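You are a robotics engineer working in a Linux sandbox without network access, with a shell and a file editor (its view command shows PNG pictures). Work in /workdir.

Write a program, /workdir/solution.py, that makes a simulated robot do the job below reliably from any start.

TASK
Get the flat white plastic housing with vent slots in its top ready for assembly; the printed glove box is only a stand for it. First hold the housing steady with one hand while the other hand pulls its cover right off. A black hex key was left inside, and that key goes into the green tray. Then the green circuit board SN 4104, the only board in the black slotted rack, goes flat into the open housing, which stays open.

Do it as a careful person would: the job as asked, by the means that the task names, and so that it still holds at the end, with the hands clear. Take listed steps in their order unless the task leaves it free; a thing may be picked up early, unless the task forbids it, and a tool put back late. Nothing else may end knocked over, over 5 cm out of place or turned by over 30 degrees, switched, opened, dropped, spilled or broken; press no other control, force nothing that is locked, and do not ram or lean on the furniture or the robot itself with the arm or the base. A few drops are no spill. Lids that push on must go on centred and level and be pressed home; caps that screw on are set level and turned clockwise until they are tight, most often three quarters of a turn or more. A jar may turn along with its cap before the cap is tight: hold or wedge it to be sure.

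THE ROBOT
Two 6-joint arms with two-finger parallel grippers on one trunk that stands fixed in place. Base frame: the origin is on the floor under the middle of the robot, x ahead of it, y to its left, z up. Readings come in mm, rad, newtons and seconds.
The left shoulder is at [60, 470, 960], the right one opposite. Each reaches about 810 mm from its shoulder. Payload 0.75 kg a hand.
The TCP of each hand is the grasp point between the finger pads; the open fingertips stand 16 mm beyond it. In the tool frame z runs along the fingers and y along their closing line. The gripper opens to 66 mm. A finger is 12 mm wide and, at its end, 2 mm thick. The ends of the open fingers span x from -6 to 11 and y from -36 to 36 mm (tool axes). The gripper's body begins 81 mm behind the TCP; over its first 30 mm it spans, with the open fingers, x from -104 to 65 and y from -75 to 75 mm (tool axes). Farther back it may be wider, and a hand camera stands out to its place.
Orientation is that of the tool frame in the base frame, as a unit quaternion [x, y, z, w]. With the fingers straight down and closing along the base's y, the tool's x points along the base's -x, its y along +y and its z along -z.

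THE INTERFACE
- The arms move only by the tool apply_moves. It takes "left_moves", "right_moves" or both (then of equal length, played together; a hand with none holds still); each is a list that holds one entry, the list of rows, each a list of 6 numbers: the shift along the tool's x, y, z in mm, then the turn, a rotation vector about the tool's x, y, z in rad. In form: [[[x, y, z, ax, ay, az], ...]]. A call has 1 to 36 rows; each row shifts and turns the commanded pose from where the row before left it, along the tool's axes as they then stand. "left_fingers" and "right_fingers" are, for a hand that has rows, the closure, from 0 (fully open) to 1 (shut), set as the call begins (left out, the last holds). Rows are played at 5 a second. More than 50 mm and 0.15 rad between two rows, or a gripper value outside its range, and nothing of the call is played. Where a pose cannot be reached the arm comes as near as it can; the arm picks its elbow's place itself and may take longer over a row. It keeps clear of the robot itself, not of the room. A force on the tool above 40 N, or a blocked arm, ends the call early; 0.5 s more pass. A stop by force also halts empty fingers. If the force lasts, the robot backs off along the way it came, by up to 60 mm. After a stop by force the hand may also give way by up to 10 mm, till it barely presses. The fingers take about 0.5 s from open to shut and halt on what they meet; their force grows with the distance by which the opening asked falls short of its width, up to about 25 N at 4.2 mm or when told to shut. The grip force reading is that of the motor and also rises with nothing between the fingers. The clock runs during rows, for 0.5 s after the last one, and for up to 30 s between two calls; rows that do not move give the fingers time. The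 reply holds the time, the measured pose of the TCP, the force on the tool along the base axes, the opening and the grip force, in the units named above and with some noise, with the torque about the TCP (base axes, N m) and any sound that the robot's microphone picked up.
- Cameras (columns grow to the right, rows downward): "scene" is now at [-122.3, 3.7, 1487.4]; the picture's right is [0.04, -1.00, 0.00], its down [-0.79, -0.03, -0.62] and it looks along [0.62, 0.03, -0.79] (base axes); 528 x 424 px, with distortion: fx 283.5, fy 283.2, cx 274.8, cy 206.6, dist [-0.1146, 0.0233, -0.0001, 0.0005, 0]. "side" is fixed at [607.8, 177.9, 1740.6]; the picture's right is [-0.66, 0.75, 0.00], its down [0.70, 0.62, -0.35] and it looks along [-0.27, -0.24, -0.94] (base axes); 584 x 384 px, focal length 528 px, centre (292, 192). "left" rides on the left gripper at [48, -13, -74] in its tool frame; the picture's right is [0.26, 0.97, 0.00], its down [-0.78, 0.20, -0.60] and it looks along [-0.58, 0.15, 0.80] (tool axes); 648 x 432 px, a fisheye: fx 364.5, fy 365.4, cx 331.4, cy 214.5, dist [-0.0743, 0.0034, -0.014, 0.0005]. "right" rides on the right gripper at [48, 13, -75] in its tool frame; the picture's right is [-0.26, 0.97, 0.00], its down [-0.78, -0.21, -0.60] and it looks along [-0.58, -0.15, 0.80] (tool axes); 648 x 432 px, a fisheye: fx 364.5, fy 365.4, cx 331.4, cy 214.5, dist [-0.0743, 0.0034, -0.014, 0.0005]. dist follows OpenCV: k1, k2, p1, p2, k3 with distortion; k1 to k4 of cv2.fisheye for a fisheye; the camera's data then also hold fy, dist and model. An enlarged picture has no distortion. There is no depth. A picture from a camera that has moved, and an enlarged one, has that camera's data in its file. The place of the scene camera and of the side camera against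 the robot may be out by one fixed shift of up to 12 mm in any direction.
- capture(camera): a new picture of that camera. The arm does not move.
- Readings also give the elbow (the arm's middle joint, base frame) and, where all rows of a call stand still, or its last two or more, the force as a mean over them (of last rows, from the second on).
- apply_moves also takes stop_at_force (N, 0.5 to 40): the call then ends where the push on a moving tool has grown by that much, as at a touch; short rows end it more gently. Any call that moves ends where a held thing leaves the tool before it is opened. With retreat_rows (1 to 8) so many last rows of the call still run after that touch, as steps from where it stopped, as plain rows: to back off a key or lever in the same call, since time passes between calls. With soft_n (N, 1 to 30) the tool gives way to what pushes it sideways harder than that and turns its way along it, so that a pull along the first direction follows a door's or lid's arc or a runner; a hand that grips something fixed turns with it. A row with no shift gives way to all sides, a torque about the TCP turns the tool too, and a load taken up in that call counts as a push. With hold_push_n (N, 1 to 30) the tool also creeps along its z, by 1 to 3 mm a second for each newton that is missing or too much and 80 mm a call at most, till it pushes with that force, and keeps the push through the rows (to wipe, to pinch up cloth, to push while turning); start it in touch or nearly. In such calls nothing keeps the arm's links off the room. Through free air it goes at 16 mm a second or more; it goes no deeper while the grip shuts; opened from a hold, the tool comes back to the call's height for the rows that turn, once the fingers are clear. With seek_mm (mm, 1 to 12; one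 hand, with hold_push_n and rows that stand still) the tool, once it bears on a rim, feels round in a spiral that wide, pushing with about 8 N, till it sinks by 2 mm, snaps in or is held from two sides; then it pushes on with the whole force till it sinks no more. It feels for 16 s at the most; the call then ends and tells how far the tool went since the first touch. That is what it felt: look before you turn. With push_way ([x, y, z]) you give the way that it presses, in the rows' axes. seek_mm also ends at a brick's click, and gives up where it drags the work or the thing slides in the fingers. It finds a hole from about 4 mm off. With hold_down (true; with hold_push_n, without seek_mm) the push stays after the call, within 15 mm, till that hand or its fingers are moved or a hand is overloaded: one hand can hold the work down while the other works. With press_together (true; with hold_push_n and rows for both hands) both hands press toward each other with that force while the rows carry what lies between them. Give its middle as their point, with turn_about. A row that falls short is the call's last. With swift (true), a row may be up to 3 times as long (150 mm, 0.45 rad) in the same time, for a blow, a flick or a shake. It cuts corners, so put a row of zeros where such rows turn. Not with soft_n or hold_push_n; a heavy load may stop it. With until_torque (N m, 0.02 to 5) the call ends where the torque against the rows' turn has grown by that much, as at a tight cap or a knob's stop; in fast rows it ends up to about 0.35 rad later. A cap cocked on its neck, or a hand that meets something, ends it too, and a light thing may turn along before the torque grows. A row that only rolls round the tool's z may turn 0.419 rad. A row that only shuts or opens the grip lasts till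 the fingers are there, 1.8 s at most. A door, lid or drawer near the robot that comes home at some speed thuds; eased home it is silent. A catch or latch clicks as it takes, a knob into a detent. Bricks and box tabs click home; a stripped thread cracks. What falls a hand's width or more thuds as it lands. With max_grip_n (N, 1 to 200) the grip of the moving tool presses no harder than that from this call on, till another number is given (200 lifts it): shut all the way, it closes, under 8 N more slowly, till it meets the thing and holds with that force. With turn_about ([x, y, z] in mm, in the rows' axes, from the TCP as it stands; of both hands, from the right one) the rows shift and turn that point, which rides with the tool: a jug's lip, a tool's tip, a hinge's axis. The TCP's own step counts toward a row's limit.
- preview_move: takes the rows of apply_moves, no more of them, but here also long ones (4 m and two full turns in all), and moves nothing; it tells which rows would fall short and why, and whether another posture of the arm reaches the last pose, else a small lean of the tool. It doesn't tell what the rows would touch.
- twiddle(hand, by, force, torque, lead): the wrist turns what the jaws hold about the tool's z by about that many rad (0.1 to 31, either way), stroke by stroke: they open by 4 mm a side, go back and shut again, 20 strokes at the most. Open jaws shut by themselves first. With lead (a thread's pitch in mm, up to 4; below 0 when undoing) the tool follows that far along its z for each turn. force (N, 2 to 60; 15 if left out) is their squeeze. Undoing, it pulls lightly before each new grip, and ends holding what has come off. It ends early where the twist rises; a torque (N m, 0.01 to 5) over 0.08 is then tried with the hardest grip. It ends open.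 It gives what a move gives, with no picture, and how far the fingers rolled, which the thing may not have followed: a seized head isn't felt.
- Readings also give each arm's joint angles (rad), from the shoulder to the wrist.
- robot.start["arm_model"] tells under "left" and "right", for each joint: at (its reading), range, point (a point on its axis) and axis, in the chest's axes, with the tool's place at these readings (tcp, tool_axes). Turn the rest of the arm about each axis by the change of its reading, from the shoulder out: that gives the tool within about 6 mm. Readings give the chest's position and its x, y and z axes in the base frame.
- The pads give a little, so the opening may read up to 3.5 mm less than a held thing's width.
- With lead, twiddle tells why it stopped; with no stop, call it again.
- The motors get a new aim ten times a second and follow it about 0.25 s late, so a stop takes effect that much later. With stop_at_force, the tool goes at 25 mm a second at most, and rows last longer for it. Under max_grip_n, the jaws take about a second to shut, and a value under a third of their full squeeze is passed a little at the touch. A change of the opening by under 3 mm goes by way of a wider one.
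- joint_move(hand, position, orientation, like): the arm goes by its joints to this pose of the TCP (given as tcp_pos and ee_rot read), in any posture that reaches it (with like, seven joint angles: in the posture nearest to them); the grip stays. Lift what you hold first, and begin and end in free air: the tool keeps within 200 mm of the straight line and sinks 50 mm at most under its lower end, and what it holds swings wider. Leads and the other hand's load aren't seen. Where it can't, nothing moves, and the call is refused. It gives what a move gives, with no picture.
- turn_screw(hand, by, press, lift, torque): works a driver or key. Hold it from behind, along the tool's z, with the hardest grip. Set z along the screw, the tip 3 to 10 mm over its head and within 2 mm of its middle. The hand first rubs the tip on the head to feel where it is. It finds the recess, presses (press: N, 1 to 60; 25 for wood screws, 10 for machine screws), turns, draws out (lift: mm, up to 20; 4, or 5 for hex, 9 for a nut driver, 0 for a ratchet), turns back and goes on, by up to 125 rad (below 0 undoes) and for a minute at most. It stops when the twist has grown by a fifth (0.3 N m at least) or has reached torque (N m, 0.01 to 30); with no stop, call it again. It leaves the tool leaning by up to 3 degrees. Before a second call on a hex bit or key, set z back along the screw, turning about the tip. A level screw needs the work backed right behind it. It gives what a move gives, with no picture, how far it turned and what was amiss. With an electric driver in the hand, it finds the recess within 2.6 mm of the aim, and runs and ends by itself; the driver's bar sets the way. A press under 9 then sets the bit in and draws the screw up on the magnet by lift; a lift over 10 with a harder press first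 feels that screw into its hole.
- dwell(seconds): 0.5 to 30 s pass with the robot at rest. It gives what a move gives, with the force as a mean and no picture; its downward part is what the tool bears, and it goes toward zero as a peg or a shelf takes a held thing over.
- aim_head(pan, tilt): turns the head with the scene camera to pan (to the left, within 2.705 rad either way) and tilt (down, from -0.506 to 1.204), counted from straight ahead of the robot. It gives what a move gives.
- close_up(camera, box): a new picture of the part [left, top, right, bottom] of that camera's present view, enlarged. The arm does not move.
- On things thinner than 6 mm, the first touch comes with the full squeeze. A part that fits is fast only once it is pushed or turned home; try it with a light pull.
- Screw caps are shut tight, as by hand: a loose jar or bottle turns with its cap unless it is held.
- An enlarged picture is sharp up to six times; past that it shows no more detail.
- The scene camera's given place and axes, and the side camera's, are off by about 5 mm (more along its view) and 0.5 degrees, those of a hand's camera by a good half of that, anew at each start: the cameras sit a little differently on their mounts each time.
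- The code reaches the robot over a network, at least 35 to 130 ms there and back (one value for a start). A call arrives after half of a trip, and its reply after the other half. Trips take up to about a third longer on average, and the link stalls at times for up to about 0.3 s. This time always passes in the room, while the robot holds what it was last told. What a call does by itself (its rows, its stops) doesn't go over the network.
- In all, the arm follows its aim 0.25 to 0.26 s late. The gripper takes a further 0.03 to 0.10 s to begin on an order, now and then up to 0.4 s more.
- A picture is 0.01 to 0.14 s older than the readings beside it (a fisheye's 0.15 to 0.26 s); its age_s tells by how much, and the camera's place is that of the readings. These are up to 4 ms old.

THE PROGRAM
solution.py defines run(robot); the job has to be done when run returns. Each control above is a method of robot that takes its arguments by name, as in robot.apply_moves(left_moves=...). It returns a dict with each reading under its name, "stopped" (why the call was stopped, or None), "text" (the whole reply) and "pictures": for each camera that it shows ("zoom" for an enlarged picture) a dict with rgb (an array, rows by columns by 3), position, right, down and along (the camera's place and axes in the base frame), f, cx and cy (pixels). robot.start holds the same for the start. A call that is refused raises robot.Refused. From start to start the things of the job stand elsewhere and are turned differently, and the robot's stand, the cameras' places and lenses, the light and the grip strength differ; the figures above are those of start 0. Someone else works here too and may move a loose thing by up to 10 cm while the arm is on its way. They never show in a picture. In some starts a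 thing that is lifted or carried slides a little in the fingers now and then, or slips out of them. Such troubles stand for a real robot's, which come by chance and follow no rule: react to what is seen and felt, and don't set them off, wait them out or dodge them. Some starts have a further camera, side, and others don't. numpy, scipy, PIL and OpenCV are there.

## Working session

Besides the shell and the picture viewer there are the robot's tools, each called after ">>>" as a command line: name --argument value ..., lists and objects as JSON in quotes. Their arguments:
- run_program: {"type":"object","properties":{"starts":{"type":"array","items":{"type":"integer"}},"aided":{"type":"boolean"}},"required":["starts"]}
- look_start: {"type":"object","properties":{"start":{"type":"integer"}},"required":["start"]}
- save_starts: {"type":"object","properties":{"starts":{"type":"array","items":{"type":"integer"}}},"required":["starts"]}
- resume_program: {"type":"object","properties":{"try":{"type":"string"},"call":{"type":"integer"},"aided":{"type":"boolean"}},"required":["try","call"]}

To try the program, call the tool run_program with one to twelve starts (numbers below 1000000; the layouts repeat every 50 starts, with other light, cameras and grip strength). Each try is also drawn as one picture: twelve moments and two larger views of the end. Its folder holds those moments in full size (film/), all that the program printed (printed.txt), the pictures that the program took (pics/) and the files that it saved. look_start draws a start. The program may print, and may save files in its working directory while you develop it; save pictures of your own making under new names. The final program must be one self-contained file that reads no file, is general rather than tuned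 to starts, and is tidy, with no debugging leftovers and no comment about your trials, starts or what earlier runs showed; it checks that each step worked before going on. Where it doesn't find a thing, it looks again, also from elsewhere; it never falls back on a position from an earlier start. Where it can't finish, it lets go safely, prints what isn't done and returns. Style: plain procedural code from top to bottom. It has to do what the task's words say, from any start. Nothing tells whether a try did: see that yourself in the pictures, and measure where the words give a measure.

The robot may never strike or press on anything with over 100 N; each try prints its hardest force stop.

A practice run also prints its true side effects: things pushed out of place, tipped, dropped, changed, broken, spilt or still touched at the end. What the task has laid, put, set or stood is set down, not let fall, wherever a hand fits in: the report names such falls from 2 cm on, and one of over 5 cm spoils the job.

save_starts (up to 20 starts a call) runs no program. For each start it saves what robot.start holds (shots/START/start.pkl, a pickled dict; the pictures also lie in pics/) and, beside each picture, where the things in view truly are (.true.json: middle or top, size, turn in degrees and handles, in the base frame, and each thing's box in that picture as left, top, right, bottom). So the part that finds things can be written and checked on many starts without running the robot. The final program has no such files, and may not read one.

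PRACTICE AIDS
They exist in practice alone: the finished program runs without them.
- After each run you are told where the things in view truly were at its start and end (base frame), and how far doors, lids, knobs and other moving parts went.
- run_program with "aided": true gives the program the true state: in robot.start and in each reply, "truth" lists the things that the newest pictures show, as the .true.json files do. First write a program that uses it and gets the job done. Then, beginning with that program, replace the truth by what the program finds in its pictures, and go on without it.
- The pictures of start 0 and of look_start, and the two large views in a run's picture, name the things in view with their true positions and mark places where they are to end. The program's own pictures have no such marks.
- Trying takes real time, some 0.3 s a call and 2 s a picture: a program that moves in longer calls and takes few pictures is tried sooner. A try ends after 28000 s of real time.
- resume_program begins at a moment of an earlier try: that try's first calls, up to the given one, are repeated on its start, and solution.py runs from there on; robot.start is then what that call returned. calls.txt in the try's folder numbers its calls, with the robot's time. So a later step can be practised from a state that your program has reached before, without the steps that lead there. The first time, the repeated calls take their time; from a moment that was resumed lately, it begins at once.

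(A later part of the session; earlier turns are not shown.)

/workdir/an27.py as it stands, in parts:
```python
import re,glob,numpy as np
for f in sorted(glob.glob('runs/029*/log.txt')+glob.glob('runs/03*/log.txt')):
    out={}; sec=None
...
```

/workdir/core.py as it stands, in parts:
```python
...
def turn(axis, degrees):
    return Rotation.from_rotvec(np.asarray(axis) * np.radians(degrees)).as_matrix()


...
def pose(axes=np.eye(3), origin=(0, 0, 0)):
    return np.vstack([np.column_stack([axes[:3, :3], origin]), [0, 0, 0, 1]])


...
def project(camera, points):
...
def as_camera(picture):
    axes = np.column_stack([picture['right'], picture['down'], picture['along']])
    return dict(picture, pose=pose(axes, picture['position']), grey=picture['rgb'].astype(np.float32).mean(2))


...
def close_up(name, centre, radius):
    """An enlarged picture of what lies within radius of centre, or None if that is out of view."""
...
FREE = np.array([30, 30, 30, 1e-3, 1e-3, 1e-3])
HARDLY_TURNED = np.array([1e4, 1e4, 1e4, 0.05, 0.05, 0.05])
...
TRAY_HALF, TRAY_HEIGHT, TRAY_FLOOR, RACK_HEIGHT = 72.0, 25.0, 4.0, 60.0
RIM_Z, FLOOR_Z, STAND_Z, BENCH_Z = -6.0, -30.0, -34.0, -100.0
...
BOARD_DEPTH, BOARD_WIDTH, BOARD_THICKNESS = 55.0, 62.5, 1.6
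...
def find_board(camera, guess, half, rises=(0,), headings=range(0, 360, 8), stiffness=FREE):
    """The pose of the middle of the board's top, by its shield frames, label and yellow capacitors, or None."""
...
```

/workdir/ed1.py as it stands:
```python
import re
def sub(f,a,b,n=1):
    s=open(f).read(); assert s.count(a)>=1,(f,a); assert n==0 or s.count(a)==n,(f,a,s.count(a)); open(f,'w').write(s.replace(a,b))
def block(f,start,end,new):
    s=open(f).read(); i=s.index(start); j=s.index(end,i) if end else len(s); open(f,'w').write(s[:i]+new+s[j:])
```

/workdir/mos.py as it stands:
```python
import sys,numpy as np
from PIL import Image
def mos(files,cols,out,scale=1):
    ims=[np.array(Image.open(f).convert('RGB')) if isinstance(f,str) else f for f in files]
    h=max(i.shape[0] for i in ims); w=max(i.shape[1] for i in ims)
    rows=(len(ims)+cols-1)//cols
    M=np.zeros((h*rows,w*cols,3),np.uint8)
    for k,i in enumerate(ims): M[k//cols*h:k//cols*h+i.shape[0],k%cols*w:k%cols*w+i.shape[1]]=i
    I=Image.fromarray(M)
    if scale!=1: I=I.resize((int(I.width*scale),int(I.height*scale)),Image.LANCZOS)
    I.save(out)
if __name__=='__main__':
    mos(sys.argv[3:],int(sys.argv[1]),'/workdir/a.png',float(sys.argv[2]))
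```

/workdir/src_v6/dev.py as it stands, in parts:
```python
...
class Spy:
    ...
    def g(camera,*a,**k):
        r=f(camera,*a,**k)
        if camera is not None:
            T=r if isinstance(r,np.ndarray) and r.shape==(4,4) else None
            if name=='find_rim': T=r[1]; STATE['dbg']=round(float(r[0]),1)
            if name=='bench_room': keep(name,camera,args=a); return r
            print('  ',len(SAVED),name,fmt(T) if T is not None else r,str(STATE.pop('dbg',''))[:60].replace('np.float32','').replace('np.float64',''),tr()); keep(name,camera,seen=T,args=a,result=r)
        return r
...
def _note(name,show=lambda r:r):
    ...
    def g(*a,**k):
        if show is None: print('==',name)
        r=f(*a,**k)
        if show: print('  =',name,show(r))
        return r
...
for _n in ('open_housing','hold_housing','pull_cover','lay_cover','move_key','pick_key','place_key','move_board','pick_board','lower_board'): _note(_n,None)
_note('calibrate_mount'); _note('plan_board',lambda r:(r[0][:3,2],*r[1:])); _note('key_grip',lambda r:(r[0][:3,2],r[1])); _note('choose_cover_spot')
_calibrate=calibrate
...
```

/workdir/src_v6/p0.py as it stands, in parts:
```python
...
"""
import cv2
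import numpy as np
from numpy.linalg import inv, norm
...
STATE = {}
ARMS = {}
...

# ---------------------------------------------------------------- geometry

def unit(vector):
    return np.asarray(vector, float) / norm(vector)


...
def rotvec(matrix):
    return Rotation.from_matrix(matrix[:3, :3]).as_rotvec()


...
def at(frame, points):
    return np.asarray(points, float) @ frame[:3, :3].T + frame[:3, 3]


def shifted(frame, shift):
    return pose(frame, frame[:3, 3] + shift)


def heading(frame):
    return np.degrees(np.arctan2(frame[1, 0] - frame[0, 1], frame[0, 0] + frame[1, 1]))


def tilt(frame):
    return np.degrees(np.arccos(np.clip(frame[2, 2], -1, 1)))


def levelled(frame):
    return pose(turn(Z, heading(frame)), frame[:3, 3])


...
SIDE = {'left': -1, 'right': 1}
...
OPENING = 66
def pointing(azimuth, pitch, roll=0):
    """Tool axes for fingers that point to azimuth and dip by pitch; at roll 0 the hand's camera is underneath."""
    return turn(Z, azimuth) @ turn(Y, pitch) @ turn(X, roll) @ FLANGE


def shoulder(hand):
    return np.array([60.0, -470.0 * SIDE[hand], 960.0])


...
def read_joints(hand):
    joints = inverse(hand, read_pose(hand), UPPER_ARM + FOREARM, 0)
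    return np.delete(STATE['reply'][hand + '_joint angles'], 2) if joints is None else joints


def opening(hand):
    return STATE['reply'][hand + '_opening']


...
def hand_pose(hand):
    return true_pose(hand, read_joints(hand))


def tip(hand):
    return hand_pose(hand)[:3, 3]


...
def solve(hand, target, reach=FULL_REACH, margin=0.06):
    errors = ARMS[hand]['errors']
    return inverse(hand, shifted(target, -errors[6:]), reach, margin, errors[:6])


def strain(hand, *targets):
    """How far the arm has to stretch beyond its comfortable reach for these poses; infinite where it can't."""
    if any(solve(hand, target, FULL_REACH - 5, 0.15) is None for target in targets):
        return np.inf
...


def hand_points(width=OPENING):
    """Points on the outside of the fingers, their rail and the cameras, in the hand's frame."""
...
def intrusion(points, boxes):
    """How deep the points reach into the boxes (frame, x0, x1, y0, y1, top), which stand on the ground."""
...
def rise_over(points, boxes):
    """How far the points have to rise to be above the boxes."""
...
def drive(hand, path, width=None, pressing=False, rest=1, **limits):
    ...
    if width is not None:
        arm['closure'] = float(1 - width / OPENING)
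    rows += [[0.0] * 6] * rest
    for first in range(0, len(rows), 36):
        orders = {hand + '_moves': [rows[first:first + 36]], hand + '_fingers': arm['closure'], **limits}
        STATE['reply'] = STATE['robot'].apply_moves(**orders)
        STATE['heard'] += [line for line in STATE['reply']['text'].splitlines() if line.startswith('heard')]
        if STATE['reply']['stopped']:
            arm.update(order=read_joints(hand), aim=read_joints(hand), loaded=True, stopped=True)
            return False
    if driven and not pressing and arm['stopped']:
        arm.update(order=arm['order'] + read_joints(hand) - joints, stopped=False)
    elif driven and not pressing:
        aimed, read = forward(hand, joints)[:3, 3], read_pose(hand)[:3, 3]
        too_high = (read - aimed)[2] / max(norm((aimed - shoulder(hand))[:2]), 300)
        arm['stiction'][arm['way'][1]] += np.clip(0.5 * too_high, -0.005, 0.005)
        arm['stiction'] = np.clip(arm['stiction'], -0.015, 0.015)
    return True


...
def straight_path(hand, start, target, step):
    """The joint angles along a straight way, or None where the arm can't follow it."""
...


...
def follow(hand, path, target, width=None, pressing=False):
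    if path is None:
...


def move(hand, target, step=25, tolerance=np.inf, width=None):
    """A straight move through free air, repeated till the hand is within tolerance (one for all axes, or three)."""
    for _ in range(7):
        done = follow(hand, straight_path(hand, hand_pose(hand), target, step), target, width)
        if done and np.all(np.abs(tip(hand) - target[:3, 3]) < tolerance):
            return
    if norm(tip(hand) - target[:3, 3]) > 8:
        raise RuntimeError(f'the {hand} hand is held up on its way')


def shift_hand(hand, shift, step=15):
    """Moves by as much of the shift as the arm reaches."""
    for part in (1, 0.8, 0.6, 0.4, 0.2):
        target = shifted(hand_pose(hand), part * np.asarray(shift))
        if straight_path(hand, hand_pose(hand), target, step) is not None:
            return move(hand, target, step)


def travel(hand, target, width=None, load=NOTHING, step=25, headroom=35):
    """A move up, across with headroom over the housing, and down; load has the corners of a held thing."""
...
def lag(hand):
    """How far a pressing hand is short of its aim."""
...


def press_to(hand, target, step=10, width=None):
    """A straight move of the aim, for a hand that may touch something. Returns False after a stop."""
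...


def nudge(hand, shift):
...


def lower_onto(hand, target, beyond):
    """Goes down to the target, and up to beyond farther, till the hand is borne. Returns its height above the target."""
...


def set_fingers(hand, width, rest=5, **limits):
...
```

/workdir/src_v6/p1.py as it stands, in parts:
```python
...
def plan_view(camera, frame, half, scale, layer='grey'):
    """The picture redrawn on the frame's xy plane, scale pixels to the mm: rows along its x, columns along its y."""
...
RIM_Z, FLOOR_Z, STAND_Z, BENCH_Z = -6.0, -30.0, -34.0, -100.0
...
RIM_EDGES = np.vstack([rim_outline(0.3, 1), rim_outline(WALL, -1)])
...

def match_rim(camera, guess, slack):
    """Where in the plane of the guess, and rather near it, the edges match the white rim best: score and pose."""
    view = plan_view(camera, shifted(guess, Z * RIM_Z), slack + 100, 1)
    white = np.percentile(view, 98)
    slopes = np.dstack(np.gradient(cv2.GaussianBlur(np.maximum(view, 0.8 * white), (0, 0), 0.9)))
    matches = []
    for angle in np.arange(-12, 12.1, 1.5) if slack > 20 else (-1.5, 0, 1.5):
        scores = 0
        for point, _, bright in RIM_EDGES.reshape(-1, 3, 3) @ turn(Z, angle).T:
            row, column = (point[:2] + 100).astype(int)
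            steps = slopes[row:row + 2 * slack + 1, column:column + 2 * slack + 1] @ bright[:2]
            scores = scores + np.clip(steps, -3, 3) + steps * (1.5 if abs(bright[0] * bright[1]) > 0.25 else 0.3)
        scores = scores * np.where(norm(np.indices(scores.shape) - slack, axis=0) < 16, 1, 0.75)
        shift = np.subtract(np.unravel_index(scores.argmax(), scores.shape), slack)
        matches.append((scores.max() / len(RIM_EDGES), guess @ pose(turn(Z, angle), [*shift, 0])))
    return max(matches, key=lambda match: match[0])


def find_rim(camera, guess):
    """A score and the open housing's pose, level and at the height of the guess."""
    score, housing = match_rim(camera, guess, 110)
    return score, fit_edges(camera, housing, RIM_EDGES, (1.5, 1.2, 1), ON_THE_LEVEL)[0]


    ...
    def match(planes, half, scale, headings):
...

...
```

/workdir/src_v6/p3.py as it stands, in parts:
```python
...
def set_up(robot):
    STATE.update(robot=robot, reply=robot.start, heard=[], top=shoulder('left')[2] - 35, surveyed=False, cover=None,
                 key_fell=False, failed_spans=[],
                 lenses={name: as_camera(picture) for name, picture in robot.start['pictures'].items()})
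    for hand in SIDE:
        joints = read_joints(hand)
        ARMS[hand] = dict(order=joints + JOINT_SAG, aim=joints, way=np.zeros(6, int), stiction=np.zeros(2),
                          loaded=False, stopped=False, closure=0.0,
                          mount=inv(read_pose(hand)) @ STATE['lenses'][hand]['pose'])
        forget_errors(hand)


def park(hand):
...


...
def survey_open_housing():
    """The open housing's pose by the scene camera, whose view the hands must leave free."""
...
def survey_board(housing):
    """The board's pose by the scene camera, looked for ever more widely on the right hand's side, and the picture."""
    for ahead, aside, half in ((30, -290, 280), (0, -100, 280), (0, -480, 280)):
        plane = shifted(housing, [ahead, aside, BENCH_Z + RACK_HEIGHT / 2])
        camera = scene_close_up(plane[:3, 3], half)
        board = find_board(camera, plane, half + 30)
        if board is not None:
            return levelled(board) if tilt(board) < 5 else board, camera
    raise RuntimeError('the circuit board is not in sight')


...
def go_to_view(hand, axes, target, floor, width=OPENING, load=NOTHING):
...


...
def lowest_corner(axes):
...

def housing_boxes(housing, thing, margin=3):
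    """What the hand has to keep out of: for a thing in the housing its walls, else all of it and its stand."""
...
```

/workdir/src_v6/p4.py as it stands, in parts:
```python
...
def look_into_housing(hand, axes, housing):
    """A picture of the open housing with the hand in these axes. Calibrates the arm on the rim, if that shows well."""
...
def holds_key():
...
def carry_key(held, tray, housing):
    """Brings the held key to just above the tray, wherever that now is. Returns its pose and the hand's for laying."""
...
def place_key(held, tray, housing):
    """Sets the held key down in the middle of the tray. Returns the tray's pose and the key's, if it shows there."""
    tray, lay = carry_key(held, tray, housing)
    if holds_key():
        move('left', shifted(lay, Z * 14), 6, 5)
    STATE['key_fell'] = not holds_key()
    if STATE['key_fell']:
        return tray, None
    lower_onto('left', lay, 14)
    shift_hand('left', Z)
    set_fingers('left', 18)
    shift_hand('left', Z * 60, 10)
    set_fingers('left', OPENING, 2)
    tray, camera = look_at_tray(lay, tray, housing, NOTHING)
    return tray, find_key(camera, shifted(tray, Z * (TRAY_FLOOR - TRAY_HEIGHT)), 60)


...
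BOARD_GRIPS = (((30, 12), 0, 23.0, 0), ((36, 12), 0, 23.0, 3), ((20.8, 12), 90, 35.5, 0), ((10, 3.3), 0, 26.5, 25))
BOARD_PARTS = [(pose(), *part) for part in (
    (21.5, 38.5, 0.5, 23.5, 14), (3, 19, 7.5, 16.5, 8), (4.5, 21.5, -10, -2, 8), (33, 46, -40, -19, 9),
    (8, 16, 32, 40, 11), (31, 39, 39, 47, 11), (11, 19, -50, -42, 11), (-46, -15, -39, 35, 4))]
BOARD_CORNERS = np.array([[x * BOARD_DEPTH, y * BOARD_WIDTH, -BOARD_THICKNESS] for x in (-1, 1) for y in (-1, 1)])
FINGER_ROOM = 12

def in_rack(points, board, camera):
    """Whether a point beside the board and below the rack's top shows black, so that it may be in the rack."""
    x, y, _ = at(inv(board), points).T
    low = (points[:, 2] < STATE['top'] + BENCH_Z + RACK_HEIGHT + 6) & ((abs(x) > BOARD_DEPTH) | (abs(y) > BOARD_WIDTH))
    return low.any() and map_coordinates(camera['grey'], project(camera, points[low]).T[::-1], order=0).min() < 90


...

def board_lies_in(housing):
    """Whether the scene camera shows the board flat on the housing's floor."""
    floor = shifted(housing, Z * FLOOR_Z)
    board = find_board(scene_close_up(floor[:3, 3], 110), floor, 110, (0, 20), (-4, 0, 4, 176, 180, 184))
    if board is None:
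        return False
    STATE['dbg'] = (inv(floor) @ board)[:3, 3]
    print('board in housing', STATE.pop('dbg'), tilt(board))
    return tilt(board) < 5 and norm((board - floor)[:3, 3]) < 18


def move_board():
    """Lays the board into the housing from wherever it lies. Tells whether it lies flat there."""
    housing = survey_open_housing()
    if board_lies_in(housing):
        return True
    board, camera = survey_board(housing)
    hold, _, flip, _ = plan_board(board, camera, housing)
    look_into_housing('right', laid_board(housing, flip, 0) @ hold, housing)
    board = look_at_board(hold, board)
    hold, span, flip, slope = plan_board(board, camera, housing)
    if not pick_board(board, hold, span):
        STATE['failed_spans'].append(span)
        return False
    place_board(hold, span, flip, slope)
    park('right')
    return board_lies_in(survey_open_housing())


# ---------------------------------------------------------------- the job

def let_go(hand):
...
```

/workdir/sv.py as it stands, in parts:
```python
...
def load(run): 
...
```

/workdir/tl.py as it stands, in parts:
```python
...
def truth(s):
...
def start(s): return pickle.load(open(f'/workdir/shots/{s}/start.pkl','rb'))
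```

View /workdir/a.png

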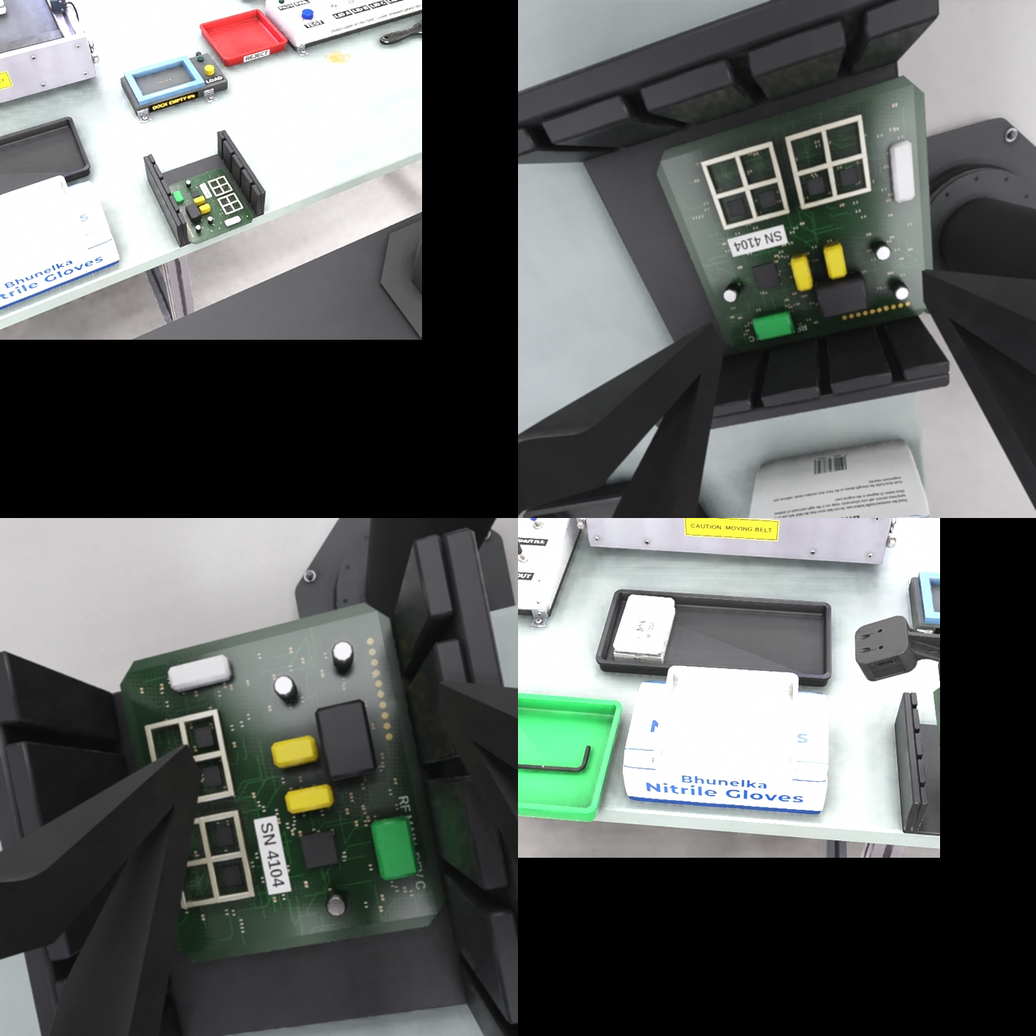

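```bash
cd /workdir && for f in runs/0{28,29,30,31,32,33}*/log.txt; do grep -H "STOP" $f | grep -v "held thing" | sed 's/runs\///; s/\/log.txt//; s/STOP stopped in//; s/the force on the tool passed//' | cut -c1-150; done | head -40; grep -h "find_rim \|find_rim\[" runs/0{30,31,32,33}*/log.txt | awk '{for(i=1;i<=NF;i++) if($i ~ /^t0/) print $(i+1)}' | sort -n | tr '\n' ' '
```

```text
028_start0:    print(f"#{STATE['robot'].n} {r['time_s']:.0f}s {hand[0]}{'P' if pressing else ''} n{len(path)} {tip(hand).round()} lag{forward(hand,ARM
028_start12:    print(f"#{STATE['robot'].n} {r['time_s']:.0f}s {hand[0]}{'P' if pressing else ''} n{len(path)} {tip(hand).round()} lag{forward(hand,AR
028_start26:    print(f"#{STATE['robot'].n} {r['time_s']:.0f}s {hand[0]}{'P' if pressing else ''} n{len(path)} {tip(hand).round()} lag{forward(hand,AR
028_start81:    print(f"#{STATE['robot'].n} {r['time_s']:.0f}s {hand[0]}{'P' if pressing else ''} n{len(path)} {tip(hand).round()} lag{forward(hand,AR
032_start68:#176 282s r n1 [346  80 945] lag[-0  0  0] d594 F5 op25.3 B[352, 83, 943]/91/8  row 2 (right hand):  its limit at 40 N (the re 
032_start68:#177 283s r n1 [346  78 951] lag[ 0 -0  0] d593 F36 op25.3 B[352, 81, 949]/91/8  row 2 (right hand):  its limit at 40 N (the re 
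032_start68:#180 299s r n3 [346  80 935] lag[ 0  0 -0] d590 F6 op25.3 B[352, 83, 934]/91/8  row 3 (right hand):  its limit at 40 N (the re 
033_start94:#168 290s r n4 [ 331 -182  869] lag[ 0 -0 -0] d492 F2 op48.5 B[351, -220, 814]/0/0 R[372, -221, 830]/-90/0  row 5 (right hand):  its limit
033_start94:#170 293s r n3 [ 332 -182  863] lag[-0  0 -0] d491 F3 op47.1   row 3 (right hand):  its limit at 50 N (the re 
033_start94:#172 296s r n3 [ 332 -182  863] lag[ 0  0 -0] d491 F2 op47.5   row 3 (right hand):  its limit at 50 N (the re 
033_start94:#174 298s r n3 [ 332 -182  863] lag[0 0 0] d491 F2 op47.0   row 3 (right hand):  its limit at 48 N (the re 
1.8 1.8 1.8 1.8 1.8 1.8 1.8 1.8 1.8 1.8 1.8 1.8 1.8 1.8 1.8 1.9 1.9 1.9 1.9 1.9 1.9 1.9 1.9 1.9 1.9 1.9 1.9 1.9 1.9 1.9 1.9 1.9 2.0 2.0 2.0 2.1 2.1 2.2 2.2 2.2 2.2 2.2 2.6 2.7 2.7 2.8 2.8 2.8 5.2 5.3 5.4 5.4 5.4 5.5 5.5 5.5 5.6 5.6 5.6 5.6 5.6 5.6 5.6 5.6 5.6 5.6 5.6 5.7 5.7 5.7 5.7 5.7 5.7 5.7 5.7 5.8 5.8 5.8 5.8 5.8 5.9 5.9 5.9 5.9 5.9 5.9 5.9 5.9 5.9 5.9 5.9 5.9 6.0 6.0 6.0 6.0 6.0 6.0 6.1 6.1 6.1 6.1 6.1 6.1 6.1 6.1 6.1 6.2 6.2 6.2 6.2 6.2 6.2 6.3 6.3 6.3 6.3 6.3 6.3 6.4 6.4 6.4 6.4 6.5 6.5 6.5 6.5 6.6 6.6 6.6 6.7 6.7 6.7 6.7 6.7 6.7 6.7 6.8 6.8 6.8 6.8 6.8 6.8 6.8 7.0 7.1 7.1 
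```

```bash
cd /workdir && cat > an30.py <<'E'
from sv import *
import glob,os
for d in sorted(glob.glob('runs/03[0-3]*')):
    try: L=load(os.path.basename(d))
    except Exception as e: continue
    o=[]
    for i,e in enumerate(L):
        if e['tag']=='find_rim':
            s,T=e['result']; h=e['truth']['board housing']
            o.append((i,s,*(T[:2,3]-h['centre'][:2]),heading(T)-(h['yaw']+90)))
    o=np.array(o)
    if len(o) and o[:,1].min()<3.5:
        print(d); print(' '.join(f'{int(a[0])}:{a[1]:.1f}({a[2]:.0f},{a[3]:.0f},{a[4]:.1f})' for a in o))
E
python3 an30.py
```

```text
runs/030_start81
13:2.0(-7,2,0.1) 14:2.0(-8,2,-0.1) 15:2.1(-7,1,0.0) 25:2.2(-35,35,-0.9) 26:2.1(-8,2,0.3) 27:2.2(-35,36,-0.9) 33:2.2(-7,2,0.2) 34:2.2(-35,-23,-0.6) 35:2.2(-7,2,0.2) 37:2.7(-8,2,0.3) 38:2.6(-8,2,0.4) 39:2.7(-8,2,0.2)
runs/032_start94
13:1.8(-15,10,0.4) 14:1.8(-15,11,0.3) 15:1.9(-14,10,0.5) 24:1.9(-75,-21,0.2) 25:1.8(-15,10,0.5) 26:1.9(-15,10,0.5) 42:1.9(-14,11,0.3) 43:1.9(-15,10,0.4) 44:1.8(-14,10,0.5) 60:1.9(-14,11,0.6) 61:1.9(-15,10,0.5) 62:1.9(-15,10,0.5) 82:1.9(-14,11,0.4) 83:1.8(-15,10,0.4) 84:2.0(-15,10,0.5) 100:1.9(-14,11,0.5) 101:1.9(-15,10,0.5) 102:1.8(-75,-21,0.0)
runs/033_start94
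13:1.8(-15,10,0.6) 14:1.8(-15,10,0.5) 15:1.9(-15,10,0.6) 25:1.9(-14,11,-0.4) 26:1.8(-15,10,-0.3) 27:1.8(-14,10,-0.2) 33:1.8(-15,10,-0.3) 34:1.9(-14,10,-0.3) 35:1.9(-14,10,-0.2) 41:1.8(-15,10,-0.3) 42:1.8(-14,10,-0.4) 43:1.9(-14,10,-0.1) 45:1.8(-14,10,-0.2) 46:1.9(-14,10,-0.4) 47:1.8(-75,-21,-0.5) 49:2.8(-15,12,-0.2) 50:2.8(-15,12,-0.3) 51:2.8(-15,12,-0.2)
```

```bash
cd /workdir && cat > an31.py <<'E'
from sv import *
ims=[]
for run,idx in (('030_start81',(25,26,34)),('033_start94',(46,47)),('032_start94',(24,))):
    L=load(run)
    for i in idx:
        e=L[i]; c=e['cam']; T=e['result'][1]; g=e['args'][0]
        print(run,i,g[:3,3],T[:3,3],c['rgb'].shape)
        v=plan_view(c,shifted(g,Z*RIM_Z),160,1.2,'rgb').astype(np.float32)
        v=np.clip(255-(255-v)*4,0,255).astype(np.uint8); v=np.ascontiguousarray(v)
        for p in at(inv(g)@T,RIM_EDGES[::2,:3]): cv2.circle(v,(int((p[1]+160)*1.2),int((p[0]+160)*1.2)),0,(255,0,0),-1)
        ims.append(v)
mos(ims,3,'a.png',1.0)
E
python3 an31.py
```

```text
030_start81 25 [430.50420496   7.31619438 910.541255  ] [408.74550555  39.40574024 910.54125979] (425, 528, 3)
030_start81 26 [430.50420496   7.31619438 910.541255  ] [436.00625296   5.84445581 910.54124196] (425, 528, 3)
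030_start81 34 [409.13126449  39.51050059 910.54126157] [409.14663141 -19.02271026 910.54126157] (425, 528, 3)
033_start94 46 [354.59101286  57.73165328 909.98905932] [354.53774264  58.21217892 909.98905334] (425, 528, 3)
033_start94 47 [354.59101286  57.73165328 909.98905932] [294.10512844  26.80150355 909.98904612] (425, 528, 3)
032_start94 24 [357.63517528  57.24728851 909.87619628] [294.14065753  25.22706947 909.87619163] (425, 528, 3)
```

View /workdir/a.png

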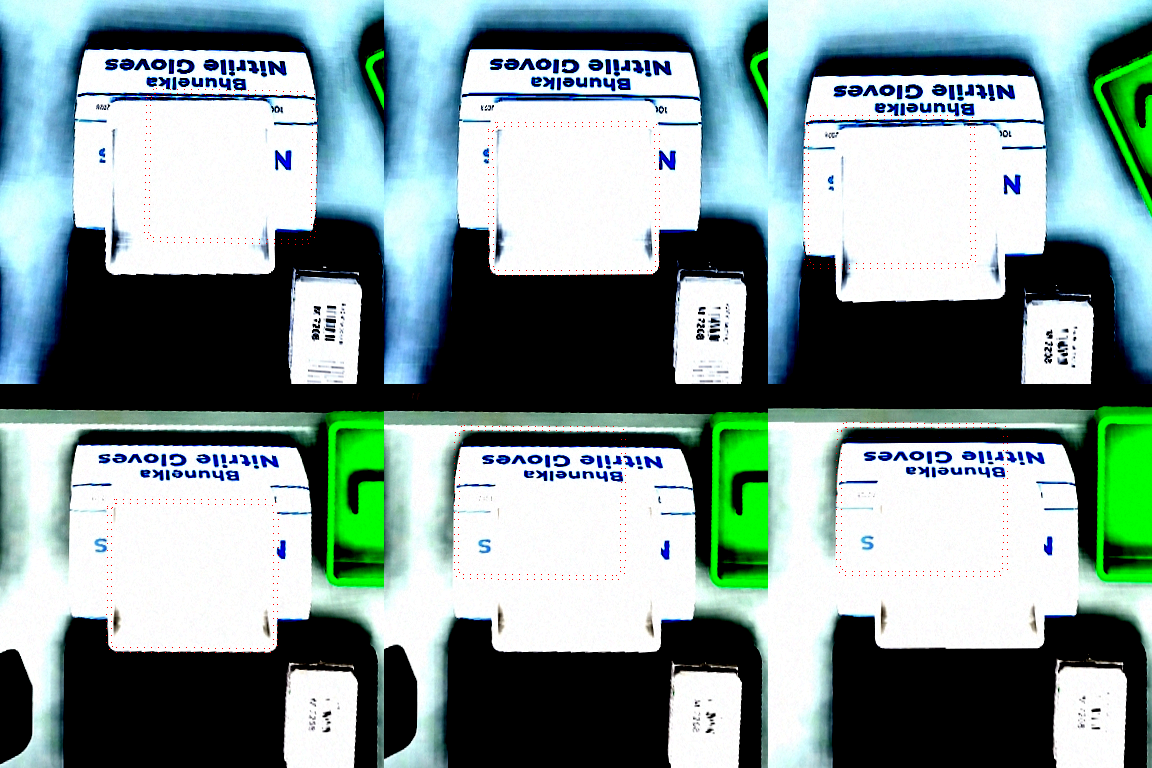

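```bash
cd /workdir && cat tl.py; cat > an32.py <<'E'
from core import *
from mos import mos
import pickle
from tl import truth
ims=[]
for s in range(50):
    st=pickle.load(open(f'shots/{s}/start.pkl','rb')); c=as_camera(st['pictures']['scene']); T=truth(s)
    ims.append(plan_view(c,pose(origin=[*T['box of nitrile gloves']['centre'][:2],866]),130,0.45,'rgb'))
mos(ims,10,'a.png',1.0)
E
python3 an32.py
```

```text
import json,pickle,glob,numpy as np
def truth(s):
    T={}
    for f in glob.glob(f'/workdir/shots/{s}/pics/*.true.json'):
        for t in json.load(open(f))['things']: T[t['name']]=t
    return T
def start(s): return pickle.load(open(f'/workdir/shots/{s}/start.pkl','rb'))
```

View /workdir/a.png

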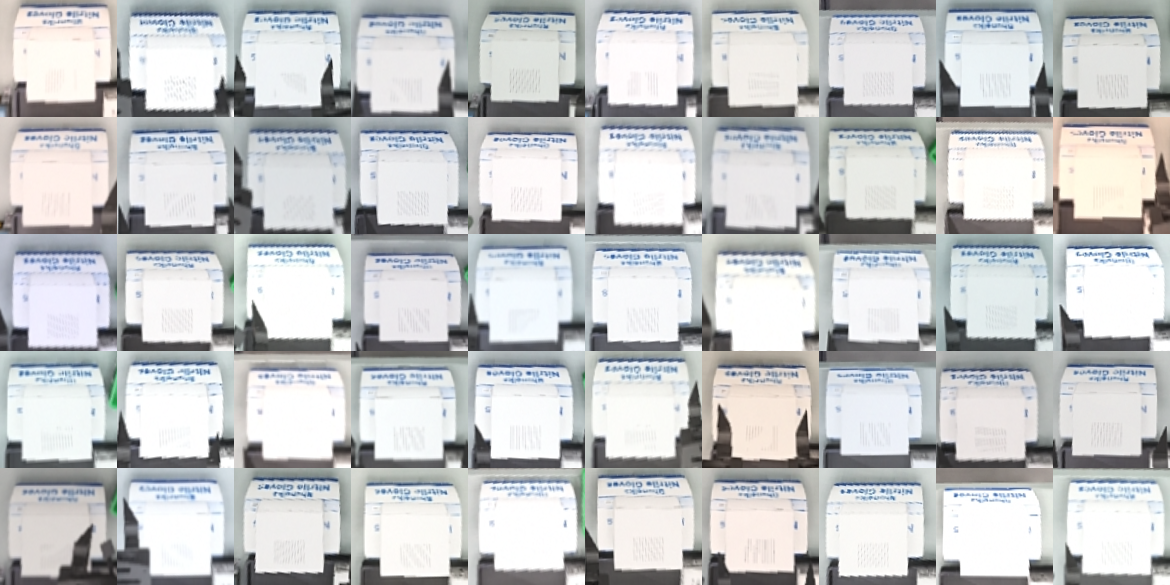

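```bash
cd /workdir && cat > e1.py <<'E'
from ed1 import *
block('src/p1.py','def match_rim(','def find_rim(','''def blue_print(view):
    """Where a picture shows the blue print of the glove box."""
    tones = np.log(cv2.GaussianBlur(view.astype(np.float32), (0, 0), 0.7) + 20)
    tones -= np.percentile(tones, 90, axis=(0, 1))
    return ((tones[..., 2] - tones[..., :2].max(2) > 0.1) & (tones[..., 2] > -0.5)).astype(np.float32)


def match_rim(camera, guess, slack):
    """Where near the guess, in its plane, the edges match a white rim with no print inside best: score and pose."""
    colours = plan_view(camera, shifted(guess, Z * RIM_Z), slack + 100, 1, 'rgb')
    view, prints = colours.mean(2), blue_print(colours)
    slopes = np.dstack(np.gradient(cv2.GaussianBlur(np.maximum(view, 0.8 * np.percentile(view, 98)), (0, 0), 0.9)))
    matches = []
    for angle in np.arange(-12, 12.1, 1.5) if slack > 20 else (-1.5, 0, 1.5):
        scores, points = 0, RIM_EDGES.reshape(-1, 3, 3) @ turn(Z, angle).T
        for point, _, bright in points:
            row, column = (point[:2] + 100).astype(int)
            steps = slopes[row:row + 2 * slack + 1, column:column + 2 * slack + 1] @ bright[:2]
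            scores = scores + np.clip(steps, -3, 3) + steps * (1.5 if abs(bright[0] * bright[1]) > 0.25 else 0.3)
        outline = cv2.convexHull((0.95 * points[:, 0, 1::-1] + 100).astype(np.int32))
        inside = cv2.matchTemplate(prints, cv2.fillConvexPoly(np.zeros((200, 200), np.float32), outline, 1), cv2.TM_CCORR)
        scores = scores / len(points) - np.minimum(inside / 60, 1.5)
        scores = scores * np.where(norm(np.indices(scores.shape) - slack, axis=0) < 16, 1, 0.8)
        shift = np.subtract(np.unravel_index(scores.argmax(), scores.shape), slack)
        matches.append((scores.max(), guess @ pose(turn(Z, angle), [*shift, 0])))
    return max(matches, key=lambda match: match[0])


''')
E
cp core.py core_old.py; python3 e1.py && ./mk.sh exp.py && cat > an33.py <<'E'
from sv import *
import core,core_old,glob,os,time
rng=np.random.default_rng(0)
for d in sorted(glob.glob('runs/0[23]*')):
    try: L=load(os.path.basename(d))
    except Exception as e: continue
    R=[e for e in L if e['tag']=='find_rim' and isinstance(e.get('result'),tuple) and e['cam']['rgb'].shape[1]==528]
    if not R: continue
    off=np.median([e['result'][1][:2,3]-e['truth']['board housing']['centre'][:2] for e in R],0)
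    low=min(e['result'][0] for e in R)<3.5
    if not low and d<'runs/033': continue
    o=[]
    for e in (R if low else R[::2]):
        h=e['truth']['board housing']; t=np.array(h['centre'][:2])+off
        a=rng.uniform(0,7); g=pose(origin=[*(t+rng.uniform(30,95)*np.array([np.cos(a),np.sin(a)])),e['args'][0][2,3]])
        r=[m.match_rim(e['cam'],g,110) for m in (core_old,core)]
        o.append('/'.join(f"{s:.1f}{'' if norm(T[:2,3]-t)<4 else 'X'}" for s,T in r))
    print(d[5:],*o,flush=True)
E
time python3 an33.py
```

```text
030_start81 1.5/1.6 1.5/1.6 1.5/1.6 1.7X/1.8 1.7X/1.7 1.7X/1.7 1.7/1.8 1.6X/1.6 1.7X/1.7 2.0X/2.0 1.9/2.0 1.9/2.0
032_start94 1.8X/1.5 1.4/1.5 1.8X/1.5 1.8X/1.5 1.8X/1.5 1.8X/1.5 1.8X/1.5 1.4/1.5 1.8X/1.5 1.8X/1.5 1.8X/1.5 1.8X/1.5 1.4/1.5 1.7X/1.4 1.8X/1.5 1.8X/1.5 1.8X/1.5 1.8X/1.5
033_start12 4.3/4.6 4.2/4.4 4.2/4.4 4.2/4.5
033_start25 4.6/4.9 4.7/5.0
033_start42 5.0/5.4 4.6/4.9
033_start51 4.3/4.6 4.5/4.8
033_start7 4.5/4.8 4.5/4.8
033_start79 5.0/5.3 5.1/5.5
033_start94 1.3/1.4 1.4/1.5 1.4/1.5 1.4X/1.4 1.7X/1.4 1.4/1.5 1.7X/1.4 1.3X/1.4 1.8X/1.5 1.8X/1.4X 1.4X/1.5 1.9X/1.4 1.8X/1.4 1.8X/1.5 1.9X/1.5 2.1X/2.2 2.1X/2.2 2.1X/2.2
033_start98 4.3/4.6 4.4/4.7
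real	7m7.961s
user	6m48.788s
sys	0m2.416s
```

```bash
cd /workdir && cat > e2.py <<'E'
from ed1 import *
sub('src/p0.py','''            arm.update(order=read_joints(hand), aim=read_joints(hand), loaded=True, stopped=True)
''','''            arm.update(order=read_joints(hand), aim=read_joints(hand), loaded=True, stopped=True)
            if 'held thing' in STATE['reply']['stopped']:
                raise RuntimeError(f'the {hand} hand has lost what it held')
''')
block('src/p0.py','def move(hand','def shift_hand','''def move(hand, target, step=25, tolerance=np.inf, width=None):
    """A straight move through free air, repeated till the hand is within tolerance (one for all axes, or three)."""
    blocked = 0
    for _ in range(7):
        done = follow(hand, straight_path(hand, hand_pose(hand), target, step), target, width)
        miss = tip(hand) - target[:3, 3]
        if done and np.all(np.abs(miss) < tolerance):
            return
        blocked += done and norm(miss) > 8
        if blocked == 3:
            break
    if norm(miss) > 8:
        raise RuntimeError(f'the {hand} hand is held up on its way')


''')
sub('src/p4.py','''    tray, lay = carry_key(held, tray, housing)
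    if holds_key():
        move('left', shifted(lay, Z * 14), 6, 5)
    STATE['key_fell'] = not holds_key()
    if STATE['key_fell']:
        return tray, None
''','''    STATE['key_fell'] = True
    tray, lay = carry_key(held, tray, housing)
    if holds_key():
        move('left', shifted(lay, Z * 14), 6, 5)
    if not holds_key():
        return tray, None
    STATE['key_fell'] = False
''')
sub('src/p3.py','failed_spans=[]','failed_grips=[]')
block('src/p4.py','def in_rack(','def board_lies_in','''def rack_level():
    return STATE['top'] + BENCH_Z + RACK_HEIGHT


def points_in_rack(points, board, camera):
    """How many points, given on the board, lie beside it and under the rack's top where the picture shows black."""
    beside = at(board, points[np.any(np.abs(points[:, :2]) > [BOARD_DEPTH, BOARD_WIDTH], axis=1)])
    shades = map_coordinates(camera['grey'], project(camera, beside).T[::-1], order=0, cval=255)
    return np.sum((beside[:, 2] < rack_level() + 8) & (shades < camera['black']))


def board_obstacles(housing, board):
    """The housing or its walls, its stand and the bench."""
    return housing_boxes(housing, board)[:-1] + [(STATE['home'], -66, 66, -112, 112, STAND_Z + 3),
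                                                 (housing, -999, 999, -999, 999, BENCH_Z - 10)]


def laid_board(hand, housing, flip, slope):
    """The board's pose on the housing's floor; with a slope, the edge far from the hand's shoulder is raised."""
    outward = unit((housing[:3, 3] - shoulder(hand)) * [1, 1, 0])
    middle = housing[:3, 3] - outward * (1.5 + norm(BOARD_CORNERS[0]) * (1 - np.cos(np.radians(slope))))
    board = pose(turn(np.cross(outward, Z), slope) @ housing[:3, :3] @ turn(Z, flip), middle)
    return shifted(board, Z * (housing[2, 3] + FLOOR_Z - at(board, BOARD_CORNERS)[:, 2].min()))


def board_holds():
    """The ways to hold the board by its tall parts: the hand's pose on it, the span and how doubtful it is."""
    for middle, azimuth, span, doubt in BOARD_GRIPS:
        for back in (0, 180):
            for pitch in (65, 75, 60, 55, 85, 51, 47, 95, 105, 115, 125, 132):
                axes = pointing(azimuth + back, pitch, 180)
                hold = pose(axes, [*middle, 1.5 + lowest_corner(axes)])
                points = at(hold, np.vstack([hand_points(span + part * FINGER_ROOM) for part in (0.1, 0.5, 1.2)]))
                if not any(intrusion(points + off * turn(Z, azimuth)[:, 0], BOARD_PARTS) for off in (-2.5, 0, 2.5)):
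                    yield hold, span, doubt + ((pitch - 70) / 6) ** 2


def taking_cost(hand, hold, span, board, survey, housing):
    """How hard it is to reach for the board so, and how near the hand comes to the things round it."""
    points = np.vstack([at(hold, hand_points(span + FINGER_ROOM)) + Z * rise for rise in (0, 25)])
    reach = strain(hand, board @ hold, board @ shifted(hold, Z * 30), shifted(board @ hold, Z * 110))
    return ((reach / 12) ** 2 + 15 * intrusion(at(board, points), board_obstacles(housing, board))
            + 30 * points_in_rack(points, *survey) + 25 * STATE['failed_grips'].count((hand, span)))


def plan_board(hands, board, survey, housing):
    """The easiest way both to take and to lay the board: the hand, its pose on the board, the span, flip and slope."""
    best, least, boxes = None, 600, housing_boxes(housing, housing)
    for hold, span, doubt in board_holds():
        for hand in hands:
            taking = doubt + taking_cost(hand, hold, span, board, survey, housing)
            for flip, slope in product((0, 180), range(0, 19, 3)) if taking < least else ():
                laying = laid_board(hand, housing, flip, slope) @ hold
                cost = taking + 5 * slope + (strain(hand, laying, shifted(laying, Z * 40)) / 10) ** 2
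                if cost < least and not intrusion(at(laying, hand_points(span + 2)), boxes):
                    cost += 15 * np.abs(solve(hand, laying) - solve(hand, board @ hold)).max()
                    best, least = ((hand, hold, span, flip, slope), cost) if cost < least else (best, least)
    if best is None:
        raise RuntimeError('the board lies where no hand can grip it')
    STATE['dbg'] = least
    return best


def look_at_board(hand, hold, guess):
    """The board's pose as the hand sees it when turned for the hold."""
    half, headings = 120, range(-8, 9, 4)
    for _ in range(4):
        floor = max(guess[2, 3] + 40, STATE['top']) - (hand_points() @ (guess @ hold)[2, :3]).min()
        go_to_view(hand, guess @ hold, guess[:3, 3], floor)
        seen = find_board(close_up(hand, guess[:3, 3], half), guess, half, (-25, 0, 25), headings)
        if seen is None:
            half, headings = 200, range(0, 360, 8)
            continue
        seen = levelled(seen) if tilt(seen) < 5 else seen
        if norm(rotvec(seen @ inv(guess))) < 0.15 and norm((seen - guess)[:3, 3]) < 25:
            return seen
        guess, half, headings = seen, 120, range(-8, 9, 4)
    raise RuntimeError(f'the {hand} camera does not find the board')


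def board_close_by(hand, expected, stiffness=FREE):
    """The pose of a board that is in the hand or just under it, or None."""
    return find_board(close_up(hand, expected[:3, 3], 85), expected, 105, (0,), range(-8, 9, 4), stiffness)


def holds_board(hand, span):
    return 12 < opening(hand) < span + 4


def pick_board(hand, hold, span, board, housing):
    """Lifts the board, after a look from close by and from above the rack. Tells whether the hand holds it."""
    hover = board @ shifted(hold, Z * 40)
    points = at(hover, hand_points())
    rise = max(rack_level() + 15 - points[:, 2].min(), rise_over(points, housing_boxes(housing, board, 8)))
    travel(hand, shifted(hover, Z * rise), OPENING)
    seen = board_close_by(hand, board, HARDLY_TURNED * 10)
    if seen is None:
        return False
    set_fingers(hand, span + FINGER_ROOM, 2)
    grip, up = seen @ hold, seen[:3, 2]
    for height in np.arange(30 + 12 * (rise // 12), 20, -12):
        move(hand, shifted(grip, up * height))
        if (tip(hand) - grip[:3, 3]) @ up > height + 7:
            return False
    move(hand, shifted(grip, up * 18), 8, 1.5)
    if press_to(hand, shifted(grip, up * 1.5), 4) and lag(hand) @ up > -2.5:
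        nudge(hand, -2 * up)
    if (tip(hand) - grip[:3, 3]) @ up < 5:
        set_fingers(hand, 0)
    if not holds_board(hand, span):
        set_fingers(hand, span + FINGER_ROOM)
        shift_hand(hand, up * 20, 8)
        return False
    shift_hand(hand, Z * 12, 4)
    shift_hand(hand, Z * max(30, STATE['top'] + 16 - tip(hand)[2]), 10)
    return holds_board(hand, span)


def carry_board(hand, hold, span, target):
    travel(hand, target, load=at(inv(hold), BOARD_CORNERS), step=15, headroom=9)
    if not holds_board(hand, span):
        raise RuntimeError('the board has slipped out of the hand')


def lower_board(hand, hold, span, laid):
    """Lowers the held board to the pose laid. Tells whether it got past the rim; if not, it is lifted again."""
    carry_board(hand, hold, span, shifted(laid @ hold, Z * 40))
    seen = board_close_by(hand, hand_pose(hand) @ inv(hold))
    target = laid @ (hold if seen is None else inv(seen) @ hand_pose(hand))
    move(hand, shifted(target, Z * 34), 8, 1.2)
    press_to(hand, shifted(target, Z * 16), 4)
    if lag(hand)[2] > -4.5 and lower_onto(hand, target, 8) < 10:
        return True
    shift_hand(hand, Z * 30, 8)
    return False


def place_board(hand, hold, span, flip, slope):
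    """Sets the held board down in the housing, whose place is checked from beside it first, and lets go."""
    for _ in range(3):
        if SIDE[hand] * (STATE['housing'][1, 3] - tip(hand)[1]) < 190:
            laying = laid_board(hand, STATE['housing'], flip, 0) @ hold
            carry_board(hand, hold, span, shifted(laying, [0, -240 * SIDE[hand], 45]))
        if lower_board(hand, hold, span, laid_board(hand, survey_open_housing(), flip, slope)):
            set_fingers(hand, opening(hand) + 9)
            shift_hand(hand, Z * 50, 8)
            return
    raise RuntimeError("the board does not get past the housing's rim")


''')
block('src/p4.py','def move_board','# -------','''def move_board():
    """Lays the board into the housing from wherever it lies. Tells whether it lies flat there."""
    housing = survey_open_housing()
    if board_lies_in(housing):
        return True
    survey = survey_board(housing)
    hand, hold, _, flip, _ = plan_board(SIDE, survey[0], survey, housing)
    look_into_housing(hand, laid_board(hand, housing, flip, 0) @ hold, housing)
    board = look_at_board(hand, hold, survey[0])
    hand, hold, span, flip, slope = plan_board([hand], board, survey, housing)
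    STATE['failed_grips'].append((hand, span))
    if not pick_board(hand, hold, span, board, housing):
        return False
    STATE['failed_grips'].pop()
    place_board(hand, hold, span, flip, slope)
    park(hand)
    return board_lies_in(survey_open_housing())


''')
sub('src/p0.py','import cv2\n','from itertools import product\n\nimport cv2\n')
sub('src/p3.py','''            return levelled(board) if tilt(board) < 5 else board, camera
''','''            black = 0.55 * np.percentile(camera['grey'], 75)
            return levelled(board) if tilt(board) < 5 else board, dict(camera, black=black)
''')
sub('src/dev.py',"_note('plan_board',lambda r:(r[0][:3,2],*r[1:]))","_note('plan_board',lambda r:(r[0],r[1][:3,2],*r[2:],round(STATE.pop('dbg'))))")
E
python3 e2.py && ./mk.sh exp.py && cat > an34.py <<'E'
from sv import *
import core,glob,os,time
for h in SIDE: ARMS[h]=dict(errors=np.zeros(9),mount=pose(origin=[44.5,13*SIDE[h],-90]))
for d in sorted(glob.glob('runs/03[1-3]*')):
    L=load(os.path.basename(d)); H=None; n=0
    for i,e in enumerate(L):
        if e['tag']=='find_rim': H=e['result'][1]
        if e['tag']=='find_cover' and H is None and e['seen'] is not None and i<2: home=pose(origin=[*e['seen'][:2,3],e['top'] if i else e['seen'][2,3]])
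        if e['tag']=='find_board' and e['seen'] is not None and len(e['args'])==2 and n<2:
            n+=1; STATE.update(top=e['top'],home=home,failed_grips=[]); c=dict(e['cam'],black=0.55*np.percentile(e['cam']['grey'],75))
            B=e['seen']; B=levelled(B) if tilt(B)<5 else B; t=time.time()
            try: r=plan_board(SIDE,B,(B,c),H); print(d[5:],i,B[:3,3].round(),round(heading(B)),round(tilt(B)),r[0],r[1][:3,2].round(2),r[2:],round(STATE['dbg']),'black',round(c['black']),f'{time.time()-t:.1f}s')
            except RuntimeError as x: print(d,x)
E
python3 an34.py
```

```text
Traceback (most recent call last):
  File "/workdir/an34.py", line 12, in <module>
    try: r=plan_board(SIDE,B,(B,c),H); print(d[5:],i,B[:3,3].round(),round(heading(B)),round(tilt(B)),r[0],r[1][:3,2].round(2),r[2:],round(STATE['dbg']),'black',round(c['black']),f'{time.time()-t:.1f}s')
           ~~~~~~~~~~^^^^^^^^^^^^^^^^
  File "/workdir/core.py", line 1466, in plan_board
    taking = doubt + taking_cost(hand, hold, span, board, survey, housing)
                     ~~~~~~~~~~~^^^^^^^^^^^^^^^^^^^^^^^^^^^^^^^^^^^^^^^^^^
  File "/workdir/core.py", line 1457, in taking_cost
    return ((reach / 12) ** 2 + 15 * intrusion(at(board, points), board_obstacles(housing, board))
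                                     ~~~~~~~~~^^^^^^^^^^^^^^^^^^^^^^^^^^^^^^^^^^^^^^^^^^^^^^^^^^^^
  File "/workdir/core.py", line 195, in intrusion
    x, y, z = at(inv(frame), points).T
                 ~~~^^^^^^^
numpy._core._exceptions._UFuncInputCastingError: Cannot cast ufunc 'inv' input from dtype('O') to dtype('float64') with casting rule 'same_kind'
```

```bash
cd /workdir && python3 - <<'E'
from ed1 import *
block('an34.py',"        if e['tag']=='find_cover'","        if e['tag']=='find_board'","")
sub('an34.py',"STATE.update(top=e['top'],home=home,","STATE.update(top=H[2,3],home=shifted(levelled(H),np.append(np.subtract(e['truth']['box of nitrile gloves']['centre'],e['truth']['board housing']['centre'])[:2],0)),")
E
python3 an34.py
```

```text
031_start12 31 [ 545. -163.  876.] 0 0 right [ 0.    0.63 -0.78] (35.5, 0, 18) 172 black 100 0.6s
031_start14 27 [ 495. -283.  815.] 144 0 right [ 0.26  0.   -0.97] (23.0, 180, 0) 12 black 105 0.8s
031_start25 25 [ 502. -238.  827.] -91 0 right [ 0.63  0.   -0.78] (23.0, 0, 0) 86 black 102 1.0s
031_start26 25 [ 500. -172.  830.] 90 0 right [ 0.57  0.   -0.82] (26.5, 0, 15) 206 black 107 0.9s
032_start51 25 [ 511. -158.  876.] 0 0 right [ 0.    0.68 -0.73] (35.5, 0, 9) 115 black 113 0.7s
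032_start68 25 [ 520. -123.  809.] 154 0 right [-0.09  0.   -1.  ] (23.0, 180, 9) 132 black 102 0.6s
032_start72 25 [ 447. -176.  873.] 0 0 right [ 0.    0.68 -0.73] (35.5, 0, 0) 34 black 102 0.8s
032_start82 25 [ 353. -228.  816.] 91 0 right [-0.09  0.   -1.  ] (23.0, 180, 3) 90 black 106 0.8s
032_start87 25 [ 326. -214.  873.] 0 0 right [ 0.    0.5  -0.87] (35.5, 0, 0) 15 black 100 0.9s
032_start87 31 [ 328. -212.  873.] 0 0 right [ 0.    0.5  -0.87] (35.5, 0, 0) 15 black 100 0.9s
032_start98 25 [ 514. -196.  808.] -8 0 right [ 0.42  0.   -0.91] (23.0, 0, 15) 129 black 108 0.6s
032_start98 31 [ 515. -194.  808.] -8 0 right [ 0.42  0.   -0.91] (23.0, 0, 15) 129 black 108 0.6s
033_start12 25 [ 546. -163.  875.] 0 0 right [ 0.    0.68 -0.73] (35.5, 0, 15) 160 black 98 0.6s
runs/033_start12 the board lies where no hand can grip it
033_start25 25 [ 502. -238.  828.] -91 0 right [ 0.63  0.   -0.78] (23.0, 0, 0) 87 black 102 0.8s
033_start42 25 [ 463. -367.  862.] 0 0 right [ 0.    0.42 -0.91] (35.5, 0, 0) 12 black 92 0.7s
033_start51 26 [ 511. -158.  877.] 0 0 right [ 0.    0.68 -0.73] (35.5, 0, 12) 124 black 113 0.6s
033_start7 25 [ 383. -222.  810.] 92 0 right [-0.09  0.   -1.  ] (23.0, 180, 0) 73 black 89 0.8s
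033_start79 25 [ 442. -278.  816.] -3 0 right [ 0.42  0.   -0.91] (26.5, 0, 15) 163 black 100 0.7s
033_start94 29 [ 351. -205.  807.] 91 0 right [-0.09  0.   -1.  ] (23.0, 180, 3) 99 black 140 0.7s
033_start94 37 [ 347. -204.  813.] 91 0 right [ 0.63  0.   -0.78] (23.0, 0, 0) 97 black 140 0.8s
033_start98 25 [ 511. -195.  811.] -8 0 right [ 0.42  0.   -0.91] (23.0, 0, 15) 129 black 108 0.6s
```

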